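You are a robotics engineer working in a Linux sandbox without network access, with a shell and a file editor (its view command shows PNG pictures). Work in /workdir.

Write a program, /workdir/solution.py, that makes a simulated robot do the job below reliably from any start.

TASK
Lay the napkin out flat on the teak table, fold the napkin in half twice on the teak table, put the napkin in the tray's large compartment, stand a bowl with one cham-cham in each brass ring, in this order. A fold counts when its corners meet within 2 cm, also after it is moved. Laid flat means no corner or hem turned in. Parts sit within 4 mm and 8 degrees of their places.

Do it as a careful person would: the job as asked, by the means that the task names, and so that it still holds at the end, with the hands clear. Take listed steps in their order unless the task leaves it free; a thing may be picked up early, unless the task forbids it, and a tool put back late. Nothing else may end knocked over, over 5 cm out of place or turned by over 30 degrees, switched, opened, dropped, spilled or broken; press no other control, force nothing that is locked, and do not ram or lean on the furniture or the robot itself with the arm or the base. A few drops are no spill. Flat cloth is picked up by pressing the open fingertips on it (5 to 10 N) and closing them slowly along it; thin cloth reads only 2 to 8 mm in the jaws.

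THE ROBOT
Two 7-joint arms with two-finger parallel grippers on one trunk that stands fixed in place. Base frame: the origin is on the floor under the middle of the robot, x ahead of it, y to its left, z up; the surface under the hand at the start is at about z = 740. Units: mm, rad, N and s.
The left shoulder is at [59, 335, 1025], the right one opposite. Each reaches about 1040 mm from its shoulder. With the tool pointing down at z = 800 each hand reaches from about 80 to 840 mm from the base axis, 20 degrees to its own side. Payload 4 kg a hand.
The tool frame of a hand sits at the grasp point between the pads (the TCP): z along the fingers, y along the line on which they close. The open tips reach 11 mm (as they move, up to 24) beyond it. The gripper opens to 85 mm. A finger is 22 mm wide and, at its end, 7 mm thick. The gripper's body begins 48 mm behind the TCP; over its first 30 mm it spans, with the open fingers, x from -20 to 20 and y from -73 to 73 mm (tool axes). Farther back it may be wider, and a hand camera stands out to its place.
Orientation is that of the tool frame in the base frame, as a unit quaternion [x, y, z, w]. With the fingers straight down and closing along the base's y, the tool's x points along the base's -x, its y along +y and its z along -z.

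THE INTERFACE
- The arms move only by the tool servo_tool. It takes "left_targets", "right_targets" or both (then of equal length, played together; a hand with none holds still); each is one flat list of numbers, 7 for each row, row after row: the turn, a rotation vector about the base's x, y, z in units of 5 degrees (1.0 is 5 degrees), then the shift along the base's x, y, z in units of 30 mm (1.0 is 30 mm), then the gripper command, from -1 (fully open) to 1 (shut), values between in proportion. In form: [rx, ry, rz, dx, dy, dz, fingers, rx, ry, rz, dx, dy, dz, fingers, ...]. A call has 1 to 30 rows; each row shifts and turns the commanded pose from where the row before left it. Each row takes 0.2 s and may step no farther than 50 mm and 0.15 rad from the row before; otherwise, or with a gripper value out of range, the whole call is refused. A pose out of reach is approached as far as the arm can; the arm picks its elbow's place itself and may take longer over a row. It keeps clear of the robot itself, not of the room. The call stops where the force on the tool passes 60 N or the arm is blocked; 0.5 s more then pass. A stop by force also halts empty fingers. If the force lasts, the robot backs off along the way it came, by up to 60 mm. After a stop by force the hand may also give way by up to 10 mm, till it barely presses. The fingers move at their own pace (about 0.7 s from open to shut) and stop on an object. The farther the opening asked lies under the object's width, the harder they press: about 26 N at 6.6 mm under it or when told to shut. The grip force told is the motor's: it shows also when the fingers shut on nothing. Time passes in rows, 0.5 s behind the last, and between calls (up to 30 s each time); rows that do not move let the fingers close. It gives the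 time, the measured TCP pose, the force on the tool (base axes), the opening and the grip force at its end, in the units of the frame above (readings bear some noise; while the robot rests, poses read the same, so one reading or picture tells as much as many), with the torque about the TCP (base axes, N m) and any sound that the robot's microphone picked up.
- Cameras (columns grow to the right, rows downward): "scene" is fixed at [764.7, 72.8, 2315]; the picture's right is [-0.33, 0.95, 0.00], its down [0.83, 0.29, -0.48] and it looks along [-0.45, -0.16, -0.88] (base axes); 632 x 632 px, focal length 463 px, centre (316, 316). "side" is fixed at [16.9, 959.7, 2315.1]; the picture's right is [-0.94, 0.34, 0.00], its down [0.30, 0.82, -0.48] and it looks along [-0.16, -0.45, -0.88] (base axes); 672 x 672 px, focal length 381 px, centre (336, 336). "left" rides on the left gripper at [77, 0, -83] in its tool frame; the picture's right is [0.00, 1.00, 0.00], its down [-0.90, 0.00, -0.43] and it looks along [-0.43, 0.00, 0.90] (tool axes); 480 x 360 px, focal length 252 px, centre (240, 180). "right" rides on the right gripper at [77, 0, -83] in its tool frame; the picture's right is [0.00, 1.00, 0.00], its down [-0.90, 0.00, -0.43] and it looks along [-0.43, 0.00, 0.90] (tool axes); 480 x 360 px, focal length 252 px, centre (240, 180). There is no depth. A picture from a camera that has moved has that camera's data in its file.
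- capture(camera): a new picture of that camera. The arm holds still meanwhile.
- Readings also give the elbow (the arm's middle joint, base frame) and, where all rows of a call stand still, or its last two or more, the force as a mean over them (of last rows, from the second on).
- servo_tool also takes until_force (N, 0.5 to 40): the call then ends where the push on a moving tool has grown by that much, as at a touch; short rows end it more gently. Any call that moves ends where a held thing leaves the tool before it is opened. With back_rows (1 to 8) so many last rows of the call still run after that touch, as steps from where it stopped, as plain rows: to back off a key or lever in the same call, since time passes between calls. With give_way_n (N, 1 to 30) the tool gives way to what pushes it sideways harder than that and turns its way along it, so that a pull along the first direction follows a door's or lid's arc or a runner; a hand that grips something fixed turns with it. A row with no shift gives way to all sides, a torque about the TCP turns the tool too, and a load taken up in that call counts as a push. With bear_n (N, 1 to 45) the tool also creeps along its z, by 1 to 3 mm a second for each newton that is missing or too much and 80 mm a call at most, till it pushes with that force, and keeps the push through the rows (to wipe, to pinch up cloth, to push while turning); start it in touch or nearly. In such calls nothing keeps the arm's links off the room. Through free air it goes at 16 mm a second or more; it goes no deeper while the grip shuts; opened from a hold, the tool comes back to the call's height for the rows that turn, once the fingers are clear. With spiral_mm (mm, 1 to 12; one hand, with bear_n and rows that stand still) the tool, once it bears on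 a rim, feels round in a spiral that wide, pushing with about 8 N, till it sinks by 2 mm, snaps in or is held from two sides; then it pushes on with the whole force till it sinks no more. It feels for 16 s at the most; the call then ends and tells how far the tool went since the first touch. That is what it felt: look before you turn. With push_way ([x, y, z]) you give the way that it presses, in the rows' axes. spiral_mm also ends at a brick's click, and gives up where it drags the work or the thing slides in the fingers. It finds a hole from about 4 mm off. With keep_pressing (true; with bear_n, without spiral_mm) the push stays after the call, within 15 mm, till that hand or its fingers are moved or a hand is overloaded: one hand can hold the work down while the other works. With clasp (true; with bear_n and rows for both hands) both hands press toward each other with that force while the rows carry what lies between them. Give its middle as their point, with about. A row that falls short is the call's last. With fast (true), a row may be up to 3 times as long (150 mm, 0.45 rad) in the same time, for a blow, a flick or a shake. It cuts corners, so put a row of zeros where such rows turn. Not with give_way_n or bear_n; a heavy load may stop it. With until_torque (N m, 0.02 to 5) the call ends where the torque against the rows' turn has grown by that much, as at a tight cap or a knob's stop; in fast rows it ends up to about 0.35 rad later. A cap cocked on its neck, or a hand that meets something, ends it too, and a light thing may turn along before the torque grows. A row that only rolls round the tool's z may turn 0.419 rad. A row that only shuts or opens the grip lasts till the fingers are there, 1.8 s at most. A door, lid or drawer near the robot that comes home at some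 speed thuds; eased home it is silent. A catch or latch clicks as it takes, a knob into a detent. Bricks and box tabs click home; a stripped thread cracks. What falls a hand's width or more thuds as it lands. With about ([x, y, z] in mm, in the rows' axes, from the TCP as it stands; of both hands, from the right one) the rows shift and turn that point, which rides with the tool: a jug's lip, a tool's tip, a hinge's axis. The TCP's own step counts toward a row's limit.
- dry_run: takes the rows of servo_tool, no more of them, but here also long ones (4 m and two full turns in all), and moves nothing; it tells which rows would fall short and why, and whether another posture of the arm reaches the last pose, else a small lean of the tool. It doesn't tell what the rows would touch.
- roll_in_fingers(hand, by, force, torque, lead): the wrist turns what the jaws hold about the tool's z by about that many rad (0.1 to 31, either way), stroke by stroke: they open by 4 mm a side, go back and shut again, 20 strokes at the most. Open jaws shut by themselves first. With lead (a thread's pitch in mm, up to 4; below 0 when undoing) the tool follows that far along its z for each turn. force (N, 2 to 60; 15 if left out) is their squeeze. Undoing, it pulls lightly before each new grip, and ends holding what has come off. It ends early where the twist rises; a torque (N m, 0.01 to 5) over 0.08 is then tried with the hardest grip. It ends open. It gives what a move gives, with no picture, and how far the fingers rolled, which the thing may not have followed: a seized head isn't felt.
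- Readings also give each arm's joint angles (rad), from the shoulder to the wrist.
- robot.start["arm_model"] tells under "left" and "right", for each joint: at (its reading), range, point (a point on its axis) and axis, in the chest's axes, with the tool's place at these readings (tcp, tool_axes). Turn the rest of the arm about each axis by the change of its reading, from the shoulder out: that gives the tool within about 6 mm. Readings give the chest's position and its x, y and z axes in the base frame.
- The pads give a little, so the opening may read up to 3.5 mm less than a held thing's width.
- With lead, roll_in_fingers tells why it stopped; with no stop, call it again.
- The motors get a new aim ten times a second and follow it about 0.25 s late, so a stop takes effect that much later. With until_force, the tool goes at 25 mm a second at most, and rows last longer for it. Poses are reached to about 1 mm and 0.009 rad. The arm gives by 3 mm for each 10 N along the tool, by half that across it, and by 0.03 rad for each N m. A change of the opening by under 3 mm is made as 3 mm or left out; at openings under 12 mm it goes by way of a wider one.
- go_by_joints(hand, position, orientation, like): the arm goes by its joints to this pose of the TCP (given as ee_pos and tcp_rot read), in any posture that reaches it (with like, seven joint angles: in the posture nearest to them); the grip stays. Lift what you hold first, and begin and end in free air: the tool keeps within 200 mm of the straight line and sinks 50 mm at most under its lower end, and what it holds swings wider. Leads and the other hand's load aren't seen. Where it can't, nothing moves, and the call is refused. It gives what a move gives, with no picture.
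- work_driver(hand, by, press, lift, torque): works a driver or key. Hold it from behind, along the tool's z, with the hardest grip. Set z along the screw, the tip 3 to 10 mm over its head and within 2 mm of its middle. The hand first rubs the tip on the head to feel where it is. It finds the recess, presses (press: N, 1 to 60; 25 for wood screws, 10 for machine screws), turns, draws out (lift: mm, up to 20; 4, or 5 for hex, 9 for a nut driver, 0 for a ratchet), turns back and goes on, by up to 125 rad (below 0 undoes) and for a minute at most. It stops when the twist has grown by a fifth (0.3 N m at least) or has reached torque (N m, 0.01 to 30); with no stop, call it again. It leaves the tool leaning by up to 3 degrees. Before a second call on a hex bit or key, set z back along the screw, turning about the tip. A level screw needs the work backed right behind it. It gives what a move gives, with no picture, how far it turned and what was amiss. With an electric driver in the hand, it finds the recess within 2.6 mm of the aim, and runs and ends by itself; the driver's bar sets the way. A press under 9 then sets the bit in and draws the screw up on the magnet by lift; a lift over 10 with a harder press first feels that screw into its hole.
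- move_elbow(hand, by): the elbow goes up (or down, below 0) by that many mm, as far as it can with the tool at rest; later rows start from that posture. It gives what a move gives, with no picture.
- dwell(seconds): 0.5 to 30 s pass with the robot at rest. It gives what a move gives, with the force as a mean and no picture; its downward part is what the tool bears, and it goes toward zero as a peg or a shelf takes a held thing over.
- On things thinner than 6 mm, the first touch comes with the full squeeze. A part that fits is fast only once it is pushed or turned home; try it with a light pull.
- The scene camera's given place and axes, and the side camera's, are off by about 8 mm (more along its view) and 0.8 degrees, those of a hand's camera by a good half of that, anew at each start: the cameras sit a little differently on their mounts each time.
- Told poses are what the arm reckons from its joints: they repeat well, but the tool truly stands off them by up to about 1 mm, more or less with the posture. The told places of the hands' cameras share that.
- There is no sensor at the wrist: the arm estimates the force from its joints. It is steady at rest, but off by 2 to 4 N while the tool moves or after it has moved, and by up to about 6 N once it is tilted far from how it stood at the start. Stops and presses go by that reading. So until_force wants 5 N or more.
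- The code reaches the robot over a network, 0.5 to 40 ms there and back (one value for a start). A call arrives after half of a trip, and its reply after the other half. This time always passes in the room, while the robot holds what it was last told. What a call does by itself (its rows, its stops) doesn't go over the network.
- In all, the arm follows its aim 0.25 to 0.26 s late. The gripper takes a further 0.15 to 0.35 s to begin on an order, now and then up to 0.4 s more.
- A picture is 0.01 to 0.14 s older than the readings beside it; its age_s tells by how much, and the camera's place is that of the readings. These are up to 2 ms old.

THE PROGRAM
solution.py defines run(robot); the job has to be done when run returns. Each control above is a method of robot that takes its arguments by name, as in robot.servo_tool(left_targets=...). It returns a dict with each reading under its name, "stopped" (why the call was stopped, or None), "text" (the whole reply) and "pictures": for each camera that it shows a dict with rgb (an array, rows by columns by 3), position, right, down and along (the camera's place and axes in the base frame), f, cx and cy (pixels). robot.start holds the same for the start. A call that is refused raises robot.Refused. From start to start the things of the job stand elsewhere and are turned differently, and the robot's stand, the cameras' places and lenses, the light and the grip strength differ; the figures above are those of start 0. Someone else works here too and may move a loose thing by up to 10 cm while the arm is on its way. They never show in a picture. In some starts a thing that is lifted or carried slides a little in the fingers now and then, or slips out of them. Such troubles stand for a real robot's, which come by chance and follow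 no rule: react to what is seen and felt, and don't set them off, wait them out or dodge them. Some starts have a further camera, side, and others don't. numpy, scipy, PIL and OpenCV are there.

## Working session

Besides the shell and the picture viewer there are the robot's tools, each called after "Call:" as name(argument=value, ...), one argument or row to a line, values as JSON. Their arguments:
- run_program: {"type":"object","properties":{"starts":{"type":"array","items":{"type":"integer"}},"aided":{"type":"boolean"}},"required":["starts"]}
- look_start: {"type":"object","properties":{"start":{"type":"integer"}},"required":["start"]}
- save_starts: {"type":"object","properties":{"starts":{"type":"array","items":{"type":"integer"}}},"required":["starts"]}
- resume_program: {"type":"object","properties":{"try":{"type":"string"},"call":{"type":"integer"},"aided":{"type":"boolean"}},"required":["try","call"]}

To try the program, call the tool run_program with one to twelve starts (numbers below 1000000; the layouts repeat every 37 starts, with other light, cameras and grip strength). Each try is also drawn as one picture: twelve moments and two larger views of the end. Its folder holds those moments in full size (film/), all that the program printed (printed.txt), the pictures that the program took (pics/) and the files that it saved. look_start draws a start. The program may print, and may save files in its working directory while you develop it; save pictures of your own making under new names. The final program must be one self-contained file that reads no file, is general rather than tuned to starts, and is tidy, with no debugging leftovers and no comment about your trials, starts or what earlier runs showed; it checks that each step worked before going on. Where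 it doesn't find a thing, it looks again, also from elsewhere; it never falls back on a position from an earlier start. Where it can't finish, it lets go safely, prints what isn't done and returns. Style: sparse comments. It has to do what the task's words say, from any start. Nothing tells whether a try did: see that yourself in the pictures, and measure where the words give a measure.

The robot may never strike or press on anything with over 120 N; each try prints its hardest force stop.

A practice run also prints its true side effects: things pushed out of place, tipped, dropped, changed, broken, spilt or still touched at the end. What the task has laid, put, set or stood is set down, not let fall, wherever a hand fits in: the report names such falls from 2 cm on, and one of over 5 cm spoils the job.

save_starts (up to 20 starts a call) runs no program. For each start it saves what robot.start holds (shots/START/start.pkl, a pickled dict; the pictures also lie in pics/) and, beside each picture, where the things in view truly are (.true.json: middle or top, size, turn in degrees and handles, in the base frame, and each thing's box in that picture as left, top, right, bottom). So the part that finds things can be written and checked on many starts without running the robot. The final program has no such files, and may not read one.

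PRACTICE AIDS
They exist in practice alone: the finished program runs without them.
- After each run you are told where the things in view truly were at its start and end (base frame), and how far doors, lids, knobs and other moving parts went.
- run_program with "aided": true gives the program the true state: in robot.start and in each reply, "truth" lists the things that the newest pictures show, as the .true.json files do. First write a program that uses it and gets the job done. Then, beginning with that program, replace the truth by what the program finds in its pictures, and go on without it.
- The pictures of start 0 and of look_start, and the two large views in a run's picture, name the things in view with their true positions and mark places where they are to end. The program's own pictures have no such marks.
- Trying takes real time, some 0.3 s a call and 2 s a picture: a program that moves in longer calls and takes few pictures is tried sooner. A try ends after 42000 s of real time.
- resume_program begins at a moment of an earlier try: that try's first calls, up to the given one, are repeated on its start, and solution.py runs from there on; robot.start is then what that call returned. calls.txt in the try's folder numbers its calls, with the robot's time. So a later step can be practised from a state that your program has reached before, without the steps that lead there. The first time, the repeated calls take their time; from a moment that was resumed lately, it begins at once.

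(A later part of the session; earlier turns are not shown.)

```bash
cd /workdir; cat dev/p1.py
```

```text
"""Lay out and fold the napkin, put it in the tray, and serve two bowls of cham-cham."""
import contextlib
import itertools

import cv2
import numpy as np
from scipy import ndimage
from scipy.optimize import minimize
from scipy.spatial.transform import Rotation

TABLE, TABLE_SIZE = 740.0, np.array([580.0, 955.0])
NAPKIN, FIRST_STRIPE = 310.0, 31.0
TRAY_FLOOR, TRAY_RIM, TRAY_SIZE = TABLE + 4, TABLE + 18, (310.0, 210.0)
RING_TOP, RING_INNER, RING_OUTER = TABLE + 8, 36.0, 41.0
BOWL_RADIUS, BOWL_HEIGHT = 37.5, 28.0
PLATE_RADIUS, PLATE_RIM, PLATE_FLOOR = 70.0, TABLE + 16, TABLE + 5
SWEET_LENGTH, SWEET_WIDTH, SWEET_HEIGHT = 46.0, 24.0, 20.0

HANDS = ('left', 'right')
SIDE = {'left': 1, 'right': -1}
OTHER = {'left': 'right', 'right': 'left'}
SHOULDER = {hand: np.array([59.0, 335.0 * side, 1025.0]) for hand, side in SIDE.items()}
CAMERA_AT = np.array([77.0, 0.0, -83.0])
CAMERA_AXES = np.array([[0, 1, 0], [-0.9027, 0, -0.4302], [-0.4302, 0, 0.9027]])
UPPER_ARM, FOREARM, WRIST = 420.8, 314.4, 309.5
DOWN = Rotation.from_quat([0, 1, 0, 0])
OPEN = 85.0
CLEAR, CARRY = TABLE + 100, 38.0
CLOTH, LANE = TABLE + 1.4, 355.0
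FINGER, PINCH, PRESS = 22.0, 46.0, 7.5
HANGING, HALF_HANGING, PLEAT = 256.0, 136.0, 76.0
TRIES = 4


class Trouble(Exception):
    """A step did not work out."""


def norm(v):
    return float(np.linalg.norm(v))


def unit(v):
    return np.asarray(v, float) / (norm(v) + 1e-9)


def heading(v):
    return float(np.degrees(np.arctan2(v[1], v[0])))


def way(degrees):
    return np.array([np.cos(np.radians(degrees)), np.sin(np.radians(degrees))])


def wrapped(degrees):
    return (degrees + 180) % 360 - 180


def left_of(v):
    return np.array([-v[1], v[0]])


# ---------------------------------------------------------------- pictures

def mount_offset(picture):
    """Shift (mm) and roll (rad) of a hand camera on its mount, from the edges of the open pads."""
    edges = [((11, 44, 6), (11, 44, -23.5), (0, 1, 0), 2), ((11, 49.2, -2), (11, 49.2, -23.5), (0, -1, 0), 2),
             ((11, 45, -25.5), (11, 48.2, -25.5), (0, 0, 1), 2), ((11, 43, 8.7), (11, 44, 8.7), (0, 0, 1), 0),
             ((-11, 42.5, 4), (-11, 42.5, -20), (-1, 0, 0), 0), ((7, 42.5, 11.8), (-6, 42.5, 11.8), (0, 0, 1), 0)]
    pairs, channels = [], []
    for (start, end, brighter, channel), side in itertools.product(edges, (1, -1)):
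        line = np.linspace(start, end, 8)
        pairs.append(np.stack([line + 0.5 * np.array(brighter), line - 0.5 * np.array(brighter)]) * (1, side, 1))
        channels += [channel] * 8
    points = (np.concatenate(pairs, 1) - CAMERA_AT) @ CAMERA_AXES.T
    root = np.sqrt(picture['rgb'].astype(np.float32))

    def contrast(image, guesses, enough):
        seen = points - guesses[:, None, None, :3]
        u, v = np.moveaxis(seen[..., :2] / seen[..., 2:] * picture['f'], -1, 0)
        roll = guesses[:, 3, None, None] / 200
        where = [picture['cy'] - 0.5 + v + roll * u, picture['cx'] - 0.5 + u - roll * v, np.broadcast_to(channels, u.shape)]
        level = ndimage.map_coordinates(image, where, order=1)
        return np.tanh((level[:, 0] - level[:, 1]) / enough).mean(1)

    grid = np.mgrid[-11:12, -11:12, -18:19:2, 0:1].reshape(4, -1).T.astype(float)
    likely = -0.004 * ((grid[:, :3] / (3, 3, 6)) ** 2).sum(1)
    best = grid[np.argmax(contrast(cv2.GaussianBlur(root, (0, 0), 1.5), grid, 0.5) + likely)]
    fine = cv2.GaussianBlur(root, (0, 0), 0.8)
    best = minimize(lambda guess: -contrast(fine, guess[None], 20)[0], best, method='Nelder-Mead',
                    options={'initial_simplex': np.vstack([best, best + np.eye(4)]), 'xatol': 0.03, 'fatol': 5e-5}).x
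    return best[:3] - (0, 0, 1), best[3] / 200


class Shot:
    """A picture from a hand camera, with the mount's offset taken out."""

    def __init__(self, picture, offset, past_fingers=False):
        axes = np.array([picture['right'], picture['down'], picture['along']], float)
        self.rgb = picture['rgb'].astype(np.float32)
        self.centre = np.array(picture['position']) + offset[0] @ axes
        self.axes = Rotation.from_rotvec([0, 0, offset[1]]).as_matrix() @ axes
        self.f, self.cx, self.cy = picture['f'], picture['cx'], picture['cy']
        self.past_fingers = past_fingers

    def sample(self, points):
        """The colours at these points, and which of them are in view and clear of the open fingers."""
        seen = (points - self.centre) @ self.axes.T
        u, v = np.moveaxis(seen[..., :2] / np.maximum(seen[..., 2:], 1) * self.f, -1, 0)
        inside = (abs(u) < self.cx - 2) & (abs(v) < self.cy - 2)
        clear = (v < 25 + 0.5 * np.maximum(abs(u) - 135, 0)) | ((abs(u) < 64) & (v < 130)) | self.past_fingers
        colours = cv2.remap(self.rgb, (u + self.cx - 0.5).astype(np.float32), (v + self.cy - 0.5).astype(np.float32),
                            cv2.INTER_CUBIC)
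        return np.maximum(colours, 0), inside & clear


class Plan:
    """The level z seen from straight above, put together from shots. Rows run along x, columns along y."""

    def __init__(self, shots, z, centre, half, scale):
        size = np.broadcast_to(2 * np.asarray(half) / scale, 2).astype(int)
        self.shots, self.scale, self.origin = shots, scale, np.asarray(centre[:2], float) - half
        self.xy = self.origin + scale * np.moveaxis(np.mgrid[:size[0], :size[1]], 0, -1)
        points = np.dstack([self.xy, np.full(size, z)])
        self.rgb, best = np.zeros((*size, 3), np.float32), np.zeros(size)
        for shot in shots:
            colours, clear = shot.sample(points)
            shared = clear & (best > 0)
            pale = shared & np.all([rgb.min(-1) > 0.5 * rgb.max(-1) + 10 for rgb in (colours, self.rgb)], 0)
            shared = pale if pale.sum() * scale ** 2 > 6000 else shared
            if shared.sum() > 500:
                colours *= np.median((self.rgb[shared] + 4) / (colours[shared] + 4), 0)
            steepness = clear * (shot.centre[2] - z) / np.linalg.norm(points - shot.centre, axis=-1)
            self.rgb[steepness > best] = colours[steepness > best]
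            best = np.maximum(best, steepness)
        self.seen = best > 0
        level = np.log(self.blur(self.rgb, 1.0) + 4)
        self.red, self.yellow, self.light = level[..., 0] - level[..., 1], level[..., 1] - level[..., 2], level[..., 1]
        self.woody = np.minimum(self.red, self.yellow)
        self.teal = self.seen & (self.red < -0.3)
        self.cream = np.clip((self.yellow - self.red) / 0.2, 0, 1.2) * (self.red < 0.36) * ~self.teal
        self.brass = self.seen * np.clip((self.yellow - np.maximum(self.red, 0) - 0.1) / 0.3, 0, 1)

    def blur(self, image, mm):
        return cv2.GaussianBlur(image.astype(np.float32), (0, 0), mm / self.scale)

    def disc(self, mm):
        width = 2 * max(1, round(mm / self.scale)) + 1
        return cv2.getStructuringElement(cv2.MORPH_ELLIPSE, (width, width))

    def shape(self, mask, operation, mm):
        return cv2.morphologyEx(mask.astype(np.uint8), operation, self.disc(mm)) > 0

    def within(self, centre, radius):
        return np.linalg.norm(self.xy - centre, axis=-1) < radius

    def at(self, image, points):
        index = (np.asarray(points) - self.origin) / self.scale
        return ndimage.map_coordinates(image.astype(np.float32), np.moveaxis(index, -1, 0), order=1)

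    def peaks(self, score, least, apart):
        found, score = [], score.copy()
        while score.max() > least:
            index = np.unravel_index(np.argmax(score), score.shape)
            found.append(self.xy[index])
            score[self.within(self.xy[index], apart)] = least
        return found

    def ovals(self, length, width, headings=(0,), fill=None):
        """For each heading and centre, how well an oval with these half axes runs along edges and encloses the fill."""
        root = self.blur(np.sqrt(self.rgb), max(0.8, 0.7 * self.scale))
        gx, gy = (np.gradient(root, axis=axis) for axis in (0, 1))
        gain = self.shape(self.seen, cv2.MORPH_ERODE, 3 * self.scale) / ((gx ** 2 + gy ** 2).sum(-1) + 0.25)
        edges = ((gx + 1j * gy) ** 2).sum(-1) * gain
        reach = int(length / self.scale) + 6
        grid = self.scale * np.moveaxis(np.mgrid[-reach:reach + 1, -reach:reach + 1], 0, -1)
        scores = []
        for along in map(way, headings):
            level = np.linalg.norm(grid @ np.array([along / length, left_of(along) / width]).T, axis=-1)
            normal = np.gradient(level, axis=0) + 1j * np.gradient(level, axis=1) + 1e-9
            outside = (level - 1) / abs(normal)
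            band = np.exp(-0.5 * outside ** 2)
            turn = band * (normal / abs(normal)) ** 2 / band.sum()
            scores.append(correlate(edges.real, turn.real) + correlate(edges.imag, turn.imag))
            if fill is not None:
                inner, outer = outside < 0, (outside > 0) & (outside < 5)
                scores[-1] += correlate(fill, inner / inner.sum() - outer / outer.sum())
        return np.array(scores)

    def stripe(self, point, across):
        """The middle of the napkin's stripe that runs past a point, or the point itself where none shows."""
        offsets = np.arange(-28, 28, 0.25)
        band = point + offsets[:, None, None] * across + np.outer(np.arange(-9, 10), left_of(across))
        profile = np.median(self.at(self.red - self.yellow, band), 1)
        profile = (ndimage.gaussian_filter1d(profile, 10) - ndimage.gaussian_filter1d(profile, 32)) * (abs(offsets) < 20)
        return point + offsets[np.argmax(profile)] * across * (profile.max() > 0.015)

    def edge(self, point, inward, within=16):
        """Where the wood gives way to the napkin on a line through a point."""
        offsets = np.arange(-within - 8, within + 8, 0.25)
        band = point + offsets[:, None, None] * inward + np.outer(np.arange(-7, 8), left_of(inward))
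        pale = self.light / 2 - self.red / 2 - self.yellow
        rise = ndimage.gaussian_filter1d(np.median(self.at(pale, band), 1), 5, order=1)
        rise *= (abs(offsets) < within) & ndimage.binary_erosion(self.at(self.seen, band).min(1) > 0.99, iterations=16)
        return point + offsets[np.argmax(rise)] * inward * (rise.max() > 0.004)

    def share(self, mask, radius):
        """For each centre, the share of a disc that the mask covers."""
        return correlate(mask & self.seen, self.disc(radius) / self.disc(radius).sum())


def correlate(image, kernel):
    return cv2.filter2D(image.astype(np.float32), -1, kernel, borderType=cv2.BORDER_CONSTANT)


def largest(mask, weight=None):
    labels, count = ndimage.label(mask)
    if not count:
        return mask
    return labels == 1 + np.argmax(ndimage.sum(mask if weight is None else weight, labels, range(1, count + 1)))


def find_table(plan):
    """Lower and upper corner of the teak top: the box of its size that holds the most light wood."""
    wood = plan.seen & (plan.woody > 0.2)
    if wood.sum() * plan.scale ** 2 < 40000:
        return None
    wood &= plan.light > np.percentile(plan.light[wood], 70) - 0.65
    wood &= plan.woody > 0.5 * np.median(plan.woody[wood])
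    score = ndimage.uniform_filter(wood - 0.3 * plan.seen, np.round(TABLE_SIZE / plan.scale).astype(int), mode='constant')
    return plan.xy[score > score.max() - 0.001].mean(0) + np.outer((-0.5, 0.5), TABLE_SIZE)


def find_tray(plan, allowed):
    """Lower and upper corner of the tray's rim. Its floor may be white with glare, so the walls have to do."""
    walls = plan.shape(plan.seen & allowed & (plan.red < -0.25), cv2.MORPH_OPEN, 1.5)
    tray = walls & largest(plan.shape(walls, cv2.MORPH_DILATE, 9))
    if not tray.any() or abs(np.ptp(plan.xy[tray], axis=0) - TRAY_SIZE).max() > 18:
        return None
    return np.array([plan.xy[tray].min(0), plan.xy[tray].max(0)])


def find_rings(plan):
    reach = int((RING_OUTER + 6) / plan.scale)
    radius = plan.scale * np.hypot(*np.mgrid[-reach:reach + 1, -reach:reach + 1])
    ring = (radius > RING_INNER) & (radius < RING_OUTER)
    around = (abs(radius - RING_INNER + 3) < 2) | (abs(radius - RING_OUTER - 3) < 2)
    score = correlate(plan.blur(plan.brass, 0.8), ring / ring.sum() - around / around.sum())
    return plan.peaks(score, 0.25, 2 * RING_OUTER)


def find_dishes(plan, radius, allowed=True):
    """Centres of round grey or white dishes, the clearest first. An empty ring in glare is none."""
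    grey = plan.share((plan.red < 0.3) & ~plan.teal & (plan.light > 3), radius - 4)
    around = plan.share(plan.brass > 0.5, 45) - 0.44 * plan.share(plan.brass > 0.5, 30)
    wood, sweet = plan.share(plan.red > 0.3, radius + 25), plan.share(plan.cream > 0.5, 18)
    return [centre for centre in plan.peaks(plan.ovals(radius, radius)[0] * (grey > 0.4) * allowed, 0.4, 1.7 * radius)
            if plan.at(grey, [centre]) > 0.6 and plan.at((around < 0.1) | (wood > 0.3) | (sweet > 0.3), [centre])]


def find_sweets(plan, allowed=True):
    """Centre and heading of each cham-cham, the clearest first."""
    headings = np.arange(0, 180, 6)
    scores = plan.ovals(SWEET_LENGTH / 2, SWEET_WIDTH / 2, headings, plan.cream)
    best = scores.max(0) * (plan.share(plan.cream > 0.4, 8) > 0.7) * allowed
    return [(centre, headings[np.argmax([plan.at(score, [centre])[0] for score in scores])])
            for centre in plan.peaks(best, 0.85, SWEET_WIDTH - 2)]


class Corner:
    """A tip of the napkin's outline: its place, the ways its two edges leave it, and how like a true corner it is."""

    def __init__(self, index, place, ahead, back):
        self.index, self.place, self.ahead, self.back = index, place, ahead, back
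        self.inward = unit(left_of(ahead) - left_of(back))
        self.angle = float(np.degrees(np.arccos(np.clip(ahead @ back, -1, 1))))
        self.square = self.pattern = 0.0

    @property
    def open(self):
        return self.square > 0.68 and self.pattern > 0.55

    @property
    def clean(self):
        return self.square > 0.7 and self.pattern > 0.64

    @property
    def likeness(self):
        return self.square + max(self.pattern, 0)


class Cloth:
    """The napkin as it lies in a plan."""

    def __init__(self, plan, allowed):
        self.plan = plan
        pale = plan.seen & allowed & (plan.red > -0.2) & (plan.light > 2.6)
        pink = plan.red - plan.yellow
        stripes = pale & (pink > 0.03) & (plan.woody < 0.35)
        weight = pale & (plan.red > -0.05) & (pink > -0.3)
        pink = np.maximum(pink - plan.blur(pink * weight, 9) / (plan.blur(weight, 9) + 1e-3), 0) * weight
        stripes &= plan.blur(pink, 1.3) > 0.09
        core = largest(plan.shape(pale & (plan.woody < 0.3), cv2.MORPH_OPEN, 4), stripes)
        if (core & stripes).sum() * plan.scale ** 2 < 300:
            raise Trouble('the napkin is not in view')
        around = plan.shape(stripes & core, cv2.MORPH_DILATE, 5)
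        white = np.median(plan.woody[around])
        self.mask = self.grow(around & (plan.woody < white + 0.07) & (plan.red > white - 0.1), ~pale, white)
        self.pink = plan.blur(np.minimum(pink, 0.14) * self.mask, 1.5)
        self.area = self.mask.sum() * plan.scale ** 2
        self.centre = plan.xy[self.mask].mean(0)
        self.whole = not (plan.shape(self.mask, cv2.MORPH_DILATE, 4) & ~np.pad(plan.seen[1:-1, 1:-1], 1)).any()
        self.outline = self.trace()
        self.corners = self.find_corners()

    def grow(self, seeds, barred, white):
        """Floods from the stripes and from plain wood and tray, so that glare beside the cloth is left out."""
        plan = self.plan
        plain = (plan.woody > white + 0.23) | (plan.red < white - 0.2)
        markers = np.where(barred | plan.shape(plain, cv2.MORPH_ERODE, 2), 1, 2 * seeds)
        relief = np.dstack([250 * plan.woody + 60, 70 * np.log(plan.blur(plan.rgb[..., 2], 1) + 4) - 150, 0 * plan.woody])
        flooded = cv2.watershed(np.clip(relief, 0, 255).astype(np.uint8), markers.astype(np.int32))
        mask = plan.blur(np.select([flooded == 2, flooded < 0], [1, 0.5]), 1.2) > 0.5
        return ndimage.binary_fill_holes(largest(plan.shape(mask, cv2.MORPH_OPEN, 2), seeds))

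    def trace(self):
        """The outline, counterclockwise, a point for each millimetre."""
        contour = max(cv2.findContours(self.mask.astype(np.uint8), cv2.RETR_EXTERNAL, cv2.CHAIN_APPROX_NONE)[0], key=len)
        points = self.plan.origin + self.plan.scale * contour[:, 0, ::-1]
        if cv2.contourArea(points.astype(np.float32), oriented=True) < 0:
            points = points[::-1]
        points = ndimage.gaussian_filter1d(points, 1.0, axis=0, mode='wrap')
        run = np.r_[0, np.cumsum(np.linalg.norm(np.diff(points, axis=0), axis=1))]
        return np.column_stack([np.interp(np.arange(0, run[-1]), run, column) for column in points.T])

    def find_corners(self):
        outline = self.outline
        ahead, back = np.roll(outline, -14, 0) - outline, np.roll(outline, 14, 0) - outline
        inner = np.degrees(np.arctan2(back[:, 1], back[:, 0]) - np.arctan2(ahead[:, 1], ahead[:, 0])) % 360
        tips = list(np.flatnonzero((inner < 140) & (inner == ndimage.minimum_filter1d(inner, 25, mode='wrap'))))
        for farthest in np.argmax(outline @ way(np.arange(45, 360, 90)), 0):
            if all(norm(outline[farthest] - outline[tip]) > 40 for tip in tips):
                tips.append(farthest)
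        corners = []
        for index in tips:
            arms = [np.take(outline, index + sign * np.arange(5, 26), 0, mode='wrap') for sign in (1, -1)]
            ways = [unit(arm[10:].mean(0) - arm[:11].mean(0)) for arm in arms]
            normals = np.array([left_of(w) for w in ways])
            place = np.linalg.lstsq(normals, [n @ arm.mean(0) for n, arm in zip(normals, arms)], rcond=None)[0]
            corner = Corner(index, place if norm(place - outline[index]) < 7 else outline[index], *ways)
            self.judge(corner)
            corners.append(corner)
        return corners

    def judge(self, corner):
        """Compares the outline with a right angle, and the stripes with those of a true corner."""
        sides = np.array([way(heading(corner.inward) + turn) for turn in (-45, 45)])
        grid = np.moveaxis(np.mgrid[-13:28:2, -13:28:2], 0, -1)
        cloth, quadrant = self.plan.at(self.mask, corner.place + grid @ sides), (grid > 0).all(-1)
        weight = np.exp(-np.linalg.norm(grid, axis=-1) / 15)
        corner.square = 1 - (weight * abs(cloth - quadrant)).sum() / (weight * quadrant).sum()
        sides = np.array([way(heading(corner.inward) + turn * np.clip(corner.angle, 76, 104)) for turn in (-0.5, 0.5)])
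        grid = np.moveaxis(np.mgrid[4:52:2, 4:52:2], 0, -1)
        seen = (self.plan.at(self.pink, corner.place + grid @ sides) + 1e-6 * grid[..., 0]).ravel()
        corner.pattern = max(np.corrcoef(seen, np.exp(-0.5 * ((grid - stripes) / 4) ** 2).sum(-1).ravel())[0, 1]
                             for stripes in itertools.product(FIRST_STRIPE + np.array([-4, -1, 2, 5]), repeat=2))

    def quadrangle(self):
        """The corners near right, far right, far left and near left, by lines fitted to the sides."""
        box = cv2.boxPoints(cv2.minAreaRect(self.outline.astype(np.float32)))
        if cv2.contourArea(box, oriented=True) < 0:
            box = box[::-1]
        box = np.roll(box, -np.argmax((np.roll(box, -1, 0) - box)[:, 0] / np.linalg.norm(np.roll(box, -1, 0) - box, axis=1)), 0)
        sides = np.roll(box, -1, 0) - box
        gaps = np.array([(self.outline - start) @ left_of(unit(side)) for start, side in zip(box, sides)])
        lines = []
        for k in range(4):
            points = self.outline[np.argmin(gaps, 0) == k]
            line = cv2.fitLine(points.astype(np.float32), cv2.DIST_HUBER, 0, 0.01, 0.01).ravel()
            lines.append((left_of(line[:2]), left_of(line[:2]) @ line[2:]))
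        return np.array([np.linalg.lstsq([lines[k - 1][0], lines[k][0]], [lines[k - 1][1], lines[k][1]], rcond=None)[0]
                         for k in range(4)])

    def measures(self, short, long, spare):
        """Whether the napkin fills a rectangle of this size and stands out by no more than so much."""
        sides = np.sort(cv2.minAreaRect(self.outline.astype(np.float32))[1]) - (short, long)
        return self.whole and sides.min() > -10 and sides.max() < spare and self.area > 0.92 * short * long

    def length(self):
        return 2 * cv2.minEnclosingCircle(self.outline.astype(np.float32))[1]

    def halved(self):
        return self.measures(NAPKIN / 2, NAPKIN + 5, 21)

    def quartered(self):
        return self.measures(NAPKIN / 2, NAPKIN / 2, 30)

    def square(self, roughly):
        """For the twice folded napkin: its corners from its old centre along the second crease and on, and its axes from there."""
        corners = self.quadrangle()
        corners = corners[np.argmax(corners @ roughly.T @ [(-1, 1, 1, -1), (-1, -1, 1, 1)], 0)]
        crease = unit(corners[1:3].sum(0) - corners[::3].sum(0))
        return corners, np.array([crease, np.sign(np.linalg.det(roughly)) * left_of(crease)])

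    def shortfall(self, roughly):
        """How far the layers below stand out beyond the top layer's free corner, which its crossing stripes give away."""
        corners, axes = self.square(roughly)
        crossings = corners[2] + np.moveaxis(np.mgrid[-66:-12, -72:-12], 0, -1).reshape(-1, 2) @ axes
        guesses = []
        for turn in range(-15, 10, 3):
            ways = np.array([way(turn), way(turn + 90)]) @ axes
            arms = [self.plan.at(self.pink, crossings[:, None] + np.outer(np.arange(-50, 24, 2), w)).mean(1) for w in ways]
            score = arms[0] * arms[1]
            guesses.append((score.max(), *(crossings[np.argmax(score)] + FIRST_STRIPE * ways.sum(0))))
        beyond = (self.outline - max(guesses)[1:]) @ axes.T
        return np.array([np.max(beyond[abs(beyond[:, 1 - k]) < 28, k], initial=0) for k in (0, 1)])

    def tips(self):
        return [min(self.corners, key=lambda tip: norm(tip.place - corner)) for corner in self.quadrangle()]

    def shear(self):
        """How much longer the diagonal from the near right corner is than the other."""
        places = [tip.place for tip in self.tips()]
        return norm(places[0] - places[2]) - norm(places[1] - places[3])

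    def skew(self):
        corners = self.quadrangle()
        return heading(corners[1:3].sum(0) - corners[::3].sum(0))

    def ears(self):
        """For each turned-in corner of the spread napkin: the middle of its fold, and the way to where the corner belongs."""
        ears = []
        for corner in self.quadrangle() if self.area > 0.93 * NAPKIN ** 2 else ():
            fold = self.outline[np.argmin(np.linalg.norm(self.outline - corner, axis=1))]
            if 7 < norm(corner - fold) < 60 and not min(self.corners, key=lambda tip: norm(tip.place - corner)).open:
                ears.append((fold, corner - fold))
        return ears

    def lies_flat(self):
        tips = self.tips()
        sides = np.array([norm(tips[k].place - tips[k - 1].place) for k in range(4)])
        return (self.whole and self.area > 0.98 * NAPKIN ** 2 and abs(sides - NAPKIN - 1).max() < 15
                and abs(self.shear()) < 26 and all(tip.open for tip in tips))
```

```bash
cd /workdir; sed -n 250,366p dev/p4.py; cat dev/mk.sh; cat dev/tail.py; cat dev/x41.py
```

```text
    def stretch(self, half, xy, height):
        """Takes the hands apart until the cloth between them is just taut."""
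        pulls = []
        while half < NAPKIN / 2 - 8:
            half += 4
            self.arms.move(by_corners(half).at(xy, height))
            self.check_hold(HANDS)
            pulls.append((self.arms.force('right')[1] - self.arms.force('left')[1]) / 2)
            tension = pulls[-1] - min(2.2, np.median(pulls[:-1] or [2.2]))
            if tension > 2.3:
                return by_corners(half + (0.6 - tension) / 1.2)
        return by_corners(half)

    def spreading(self, hold, turn, ahead, brush):
        """Legs that turn the hanging napkin and lay it out with its held hem leading."""
        end = self.middle + (NAPKIN / 2 - 34) * ahead
        start = end - (0.85 * HANGING + 15 + brush) * ahead
        if not max(self.scene.table[0, 0] + 15, 200) < start[0] < self.arms.wall - 120:
            raise Trouble('there is no room to spread the napkin')
        turned = [hold.but(turn=done * turn, splay=done * 14 * bool(turn)) for done in (0.33, 0.67, 1)]
        legs = [hold.at(self.middle + (k + 1) / 3 * (start - self.middle), NAPKIN + 10, step=22) for k, hold in enumerate(turned)]
        return [*legs, {'rows': 3}, *turned[-1].laying(end, ahead, HANGING, brush, 4), *turned[-1].releasing(end, ahead, 20)]

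    def scraping(self, hold, hand):
        """Legs that draw the corner below this hand out over the tray's rim, which catches it where it is turned under."""
        rim = self.scene.tray[1] - (156 + 22 * SIDE[hand], 0)
        turned = [hold.but(turn=-90 * done, splay=14 * done) for done in (0.33, 0.67, 1)]
        swing = [hold.at(self.middle + (k + 1) / 3 * (rim - (0, 115) - self.middle), NAPKIN + 10, step=22) for k, hold in enumerate(turned)]
        stroke = [turned[-1].at(rim + (0, ahead), HANGING - lower, step=20) for ahead, lower in ((-115, -14), (-40, 20), (50, 70), (200, 70))]
        return [*swing, *stroke, *(hold.at(self.middle, NAPKIN + 10, step=22) for hold in (*turned[::-1], hold))]

    def spread(self, grips, turn, near=1, tucked=None):
        """Hangs the napkin up by two tips and lays it out. Turned, it lies with a side hem toward the robot."""
        self.pinch_corners(grips)
        left, right = (self.arms.pose[hand][:2] for hand in HANDS)
        half, self.scene.napkin = np.clip(norm(left - right) / 2 - 6, 72, 93), self.middle
        self.arms.move(by_corners(half).at((0.35 * (left + right)[0] + 0.3 * self.middle[0], self.lane), 150),
                       by_corners(half).at(self.middle, NAPKIN + 20, step=36))
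        hold = self.stretch(half, self.middle, NAPKIN + 20)
        if tucked:
            with contextlib.suppress(Trouble):
                self.arms.move(*self.scraping(hold, tucked))
        ways = [(hold, side, -near * way(side), brush) for side in (turn, -turn) for brush in (170, 130, 90, 60)
                if brush <= {0: 170, -90: 130, 90: 90}[near * side]]
        self.arms.move(*first_possible(self.spreading, ways))

    def open_ear(self, fold, ahead, depth):
        """Strokes a corner open that is turned in on top."""
        pin, opening = fold - (depth + 24) * ahead, min(OPEN, 2 * depth + 38)
        while opening > 36 and not self.scene.free(pin + (opening + 4) * ahead, 12):
            opening -= 3
        hand = min(HANDS, key=lambda hand: norm(fold - SHOULDER[hand][:2]))
        hold = Hold({hand: pose((0, 0), 0, nearest(yaws(hand, pin, heading(ahead) + 90, 180), 180 * SIDE[hand]), 0)})
        poses = hold.ploughing(pin, ahead, (1.5, 2, 3), opening)
        self.hover(poses[0])
        self.plough(poses)

    def toss(self, cloth):
        """Takes the napkin by its best tip and draws it out, so that it lies in a new way."""
        options = []
        for tip, hand in itertools.product(cloth.corners, HANDS):
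            for yaw in yaws(hand, tip.place, heading(tip.inward) + 225 * SIDE[hand], 360):
                with contextlib.suppress(Trouble):
                    options.append((abs(abs(yaw) - 180) / 900 - tip.likeness - tip.pattern, {hand: self.corner_grip(hand, tip, yaw)}))
        options = [grips for _, grips in sorted(options, key=lambda option: option[0])]
        for hand, yaw in itertools.product(HANDS, (180, 90)):
            with contextlib.suppress(Trouble):
                options.append({hand: self.grip(hand, cloth.centre, yaw * SIDE[hand], PINCH)})
        if not options:
            raise Trouble('the napkin offers no place to pinch')
        grips = options[self.misses % len(options)]
        self.pinch_corners(grips)
        self.draw_out(*grips)

    def draw_out(self, hand):
        """Drags the napkin aslant by one tip, so that a hem from it trails toward the other hand."""
        hold, ahead = by_corners(0, [hand]), way(180 - 38 * SIDE[hand])
        end = np.array([self.front + 40, self.lane + 105 * SIDE[hand]])
        self.scene.napkin = self.middle + (50, 0)
        self.arms.move({OTHER[hand]: aside(OTHER[hand]), hand: leaned(hand, changed(self.arms.pose[hand], z=CLOTH + 250))})
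        self.arms.move(*first_possible(hold.laying, [(end, ahead, hanging, 60, 4) for hanging in (330, 250, 170)]), *hold.releasing(end, ahead, 10))

    def let_go(self):
        """Lays down cloth that is still held up."""
        arms = self.arms
        hands = [hand for hand, p in arms.pose.items() if p[6] < 1 and arms.width(hand) > 0.6 and p[2] > CLOTH + 40]
        if len(hands) == 1:
            self.draw_out(*hands)
        elif hands:
            self.scene.napkin = self.middle
            hold = Hold(arms.pose).but(splay=5)
            arms.move(hold.at(self.middle + (40, 0), arms.pose['left'][2] - CLOTH), hold.at(self.middle - (60, 0), 14))

    def open_up(self, cloth):
        """Takes one step toward a flat napkin. A hem hangs straight below a true corner, and the next hang is by that hem."""
        stacked = self.folded and cloth.area < 0.33 * NAPKIN ** 2 and cloth.length() < 270
        ears, hems = cloth.ears(), self.hems(cloth)
        self.stroked = bool(ears) and not self.stroked
        if self.stroked:
            for fold, out in ears:
                self.open_ear(fold, unit(unit(out) + 0.8 * unit(fold - cloth.centre)), norm(out))
            return
        if ears:
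            hems.sort(key=lambda hem: not all(tip.open for tip in hem[0].values()))
        for tips, near in hems[self.misses:6] if self.misses < 3 and not stacked else ():
            grips, pull = self.corner_grips(tips, near), near > 0 and self.pulling(tips)
            chord = norm(tips['left'].place - tips['right'].place)
            heaped = cloth.area < 0.5 * NAPKIN ** 2 and chord < 280 and not self.folded
            if pull and self.pulls < (heaped if grips else 2 - self.folded):
                self.pulls += 1
                return self.pull_apart(*pull)
            if grips:
                clean = all(tip.clean for tip in tips.values()) or chord > 296 and min(tip.square for tip in tips.values()) > 0.65
                clean &= near > 0
                if ears and all(tip.open for tip in tips.values()):
                    self.pulls, self.eared = 0, self.eared + 1
                    if self.eared % 2 and near > 0:
#!/bin/bash
cd /workdir; cat dev/p1.py dev/p2.py dev/p3.py dev/p4.py dev/tail.py "$@" > solution.py; python3 -m py_compile solution.py && wc -l solution.py


# ======== practice only
import os, pickle, time, traceback, functools
np.set_printoptions(precision=1, suppress=True, linewidth=200)
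LOG = open('log.txt', 'w', buffering=1)
RUN, START = int(os.path.basename(os.getcwd()).split('_')[0]), int(os.getcwd().split('start')[-1].split('_')[0])
D = dict(n=0, depth=0, calls=0, truth={}, step='', t=0, scene=None)
def log(*a): print(' ' * D['depth'] + ' '.join(str(x) for x in a), file=LOG)
def meet(q):
    q = np.array(q); return [round(norm(q[i] - q[j])) for i, j in ((0, 1), (1, 2), (2, 3), (3, 0), (0, 2), (1, 3))]
class Proxy:
    def __init__(s, r): s.r = r; s.start = r.start; s.Refused = r.Refused
    def __getattr__(s, name):
        def call(**kw):
            D['calls'] += 1; rep = getattr(s.r, name)(**kw); D['t'] = rep.get('time', D['t'])
            if name == 'capture':
                h = kw['camera']; f = f"cap_{D['n']:03d}_{h}_{D['step']}.pkl"; D['n'] += 1
                pickle.dump(dict(D['arms'].reading, **rep, offsets=D['arms'].offsets), open(f, 'wb'))
                for t in rep.get('truth', []): D['truth'][t['name']] = [u for u in rep['truth'] if u['name'] == t['name']]
                log(f"#{D['calls']}", f)
            else:
                hs = [h for h in HANDS if h + '_targets' in kw or kw.get('hand') == h]
                odd = [l[:200] for l in rep['text'].split('\n') if 'out of reach' in l or 'sound' in l or 'heard' in l]
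                log(f"#{D['calls']}", name[:5], rep['time'], *(f"{h[0]} {np.array(rep[h + '_ee_pos'])} F{np.array(rep[h + '_ft_force'])} w{rep[h + '_grip_width']}/{rep[h + '_grip_force']}" for h in hs), rep['stopped'] or '', odd or '')
            return rep
        return call
def traced(cls, *names):
    for name in names:
        def wrap(f, name=name):
            @functools.wraps(f)
            def g(s, *a, **k):
                if name in ('spread', 'toss', 'fold_first', 'fold_second', 'stow', 'smooth', 'serve', 'open_ear') and D['scene']:
                    save = dict(axes=getattr(s, 'axes', None), order=D.get('order'), offsets=D['arms'].offsets, pose=D['arms'].pose, **{x: getattr(D['scene'], x) for x in ('table', 'tray', 'plate', 'bowls', 'napkin')})
                    pickle.dump(save, open(f"state_{D['calls']}_{name}.pkl", 'wb'))
                log('>', name, *[x for x in a if isinstance(x, (str, int, float, dict, np.ndarray)) and 'Corner' not in str(x)]); D['depth'] += 1; old = D['step']; D['step'] = name
                try: r = f(s, *a, **k)
                except Trouble as e: log('TROUBLE', e); D['last'] = name + '!'; raise
                finally: D['depth'] -= 1; D['step'] = old
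                T = D['truth']
                if name == 'look_at_napkin':
                    log('= cloth', r.centre, 'area %.3f' % (r.area / NAPKIN ** 2), r.whole, 'flat', r.lies_flat(), 'rect', np.sort(cv2.minAreaRect(r.outline.astype('f'))[1]), 'quad', r.quadrangle().round().astype(int).tolist(), [(k.place.round().astype(int).tolist(), round(float(k.square), 2), round(float(k.pattern), 2)) for k in r.corners])
                    if 'napkin' in T: t = T['napkin'][0]; log('= TRUE', np.array(t['own_corners']).astype(int).tolist(), t['lies_open'], t['top_z'], 'meet', meet(t['own_corners']))
                    D['looks'] = D.get('looks', 0) + 1
                    pickle.dump(dict(rgb=r.plan.rgb.astype('u1'), origin=r.plan.origin, outline=r.outline, corners=[(k.place, k.square, k.pattern) for k in r.corners], truth=T.get('napkin'), after=D.get('last', '') + D.get('tag', '')), open(f"cloth_{D['looks']:02d}.pkl", 'wb'))
                elif name == 'survey':
                    log('= table', s.table.ravel(), 'tray', s.tray.ravel(), 'plate', s.plate, 'bowls', *s.bowls, 'napkin', s.napkin)
                    log('= TRUE', {n: [t['centre'][:2] for t in T.get(n, [])] for n in ('teal tray', 'sweets plate', 'steel katori bowl')})
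                elif name == 'find_bowl': log('= bowl', s.scene.bowls[a[1]], r, 'rings', *s.rings, 'TRUE', [t['centre'] for t in T.get('steel katori bowl', [])])
                elif r is not None and name != 'lay_flat': log('=', r)
                if name in ('spread', 'pull_apart', 'toss', 'fold_first', 'fold_second', 'stow', 'smooth', 'open_ear', 'align'): D['last'] = name + (' '.join(map(str, a[1:])) if name == 'spread' else '')
                return r
            return g
        setattr(cls, name, wrap(getattr(cls, name)))
traced(Scene, 'survey', 'look_at_napkin')
traced(Server, 'find_bowl', 'find_loose_sweet', 'fill', 'move_bowl', 'find_places', 'stand', 'serve', 'push_plate', 'put_back')
traced(Folder, 'centred', 'pinch', 'pull_apart', 'spread', 'toss', 'let_go', 'fold_first', 'fold_second', 'stow', 'smooth')
_arms, _scene = Arms.__init__, Scene.__init__
def _a(s, robot): D['arms'] = s; _arms(s, robot)
def _s(s, arms): D['scene'] = s; _scene(s, arms)
Arms.__init__, Scene.__init__ = _a, _s
_run = run
def run(robot):
    t = time.time()
    try: globals().get('trial', _run)(Proxy(robot))
    except Exception as e: log(traceback.format_exc()); print('EXC', repr(e))
    log('real', round(time.time() - t))
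def true_corners(robot):
    rep = robot.r.capture(camera='left'); D['calls'] += 1
    t = [t for t in rep.get('truth', []) if t['name'] == 'napkin']
    return np.array(t[0]['own_corners'], float) if t else np.full((4, 3), 0.0)
def rel(K, axes):
    K = K[D['order']]; uv = ((K[:, :2] - K[2, :2]) @ axes.T).round().astype(int)
    return 'max %d  A %s B %s D %s z %s' % (max(meet(K)), uv[0], uv[1], uv[3], (K[:, 2] - 740).round().astype(int))
def say(s, what):
    K = true_corners(D['robot']); log('STAGE', what, rel(K, s.axes), 'C', K[D['order'][2]][:2].round().astype(int), 'w', [D['arms'].width(h) for h in HANDS])
traced(Folder, 'align', 'inset', 'open_ear')
LIMIT, SERVE, ONCE, PEEK = 420, False, True, True
def wrap(robot):
    D['robot'] = robot
    last = lambda: np.array(D['truth']['napkin'][0]['own_corners'], float)
    _p, _l, _g, _pl = Folder.pinch, Folder.landing, Folder.let_pleats_go, Folder.plough
    def pinch(s, grips, *a, **k):
        _p(s, grips, *a, **k)
        if D['step'] == 'stow': say(s, 'stow held')
        if D['step'] in ('stow', 'fold_second') and PEEK: [s.arms.look(h) for h in grips]
    def landing(s, hold, end, along, sides):
        r = _l(s, hold, end, along, sides); say(s, 'aim %s %.1f' % ((r[1] - end).round(), heading(r[2]) - heading(along))); return r
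    def go(s, *a):
        say(s, 'placed'); _g(s, *a); say(s, 'freed')
        if PEEK: [s.arms.look(h) for h in HANDS]
    def plough(s, *a):
        
        if PEEK and D['step'] == 'open_ear': [s.arms.look(h) for h in a[0][0]]
        _pl(s, *a)
        if D['step'] == 'fold_second': say(s, 'ploughed')
        if PEEK: [s.arms.look(h) for h in a[0][0]]
    Folder.pinch, Folder.landing, Folder.let_pleats_go, Folder.plough = pinch, landing, go, plough
    _a = Folder.attempt
    def attempt(s, step, cloth):
        name = step.__name__
        if D['t'] > LIMIT and name == 'open_up': raise Trouble('enough')
        if name == 'fold_first': K0, Q0, sh = last(), cloth.quadrangle(), cloth.shear()
        cloth = _a(s, step, cloth)
        if name == 'fold_first':
            D['order'] = [int(np.argmin(np.linalg.norm(K0[:, :2] - Q0[i], axis=1))) for i in ((0, 3, 2, 1) if s.axes[0, 1] > 0 else (3, 0, 1, 2))]
            log('ORDER', D['order'], 'shear', round(sh))
        rect = np.sort(cv2.minAreaRect(cloth.outline.astype('f'))[1]).round().astype(int)
        if name == 'fold_first':
            K = last()[D['order']]; f = lambda d: np.append(s.axes @ d[:2], d[2]).round().astype(int)
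            log('RESULT strip', 'u', int(s.axes[0, 1]), 'B-A', f(K[1] - K[0]), 'C-D', f(K[2] - K[3]), 'len', round(norm(K[1] - K[2])), round(norm(K[0] - K[3])), 'rect', rect, 'skew', round(cloth.skew()), 'C', K[2])
        if name in ('fold_second', 'align', 'smooth', 'stow', 'comb'):
            axes = cloth.square(s.axes)[1]
            log('RESULT', name[-6:], rel(last(), axes), 'short', cloth.shortfall(s.axes).round().astype(int), 'rect', rect, 'v', round(heading(axes[1])))
        return cloth
    Folder.attempt = attempt
    _fs = Folder.fold_and_stow
    def fs(s):
        if D['t'] > LIMIT or D.get('once'): raise Trouble('enough')
        D['once'] = ONCE
        _fs(s)
    Folder.fold_and_stow = fs
    if not SERVE: Server.serve = lambda s: None
def trial(robot):
    wrap(robot); _run(robot)
```

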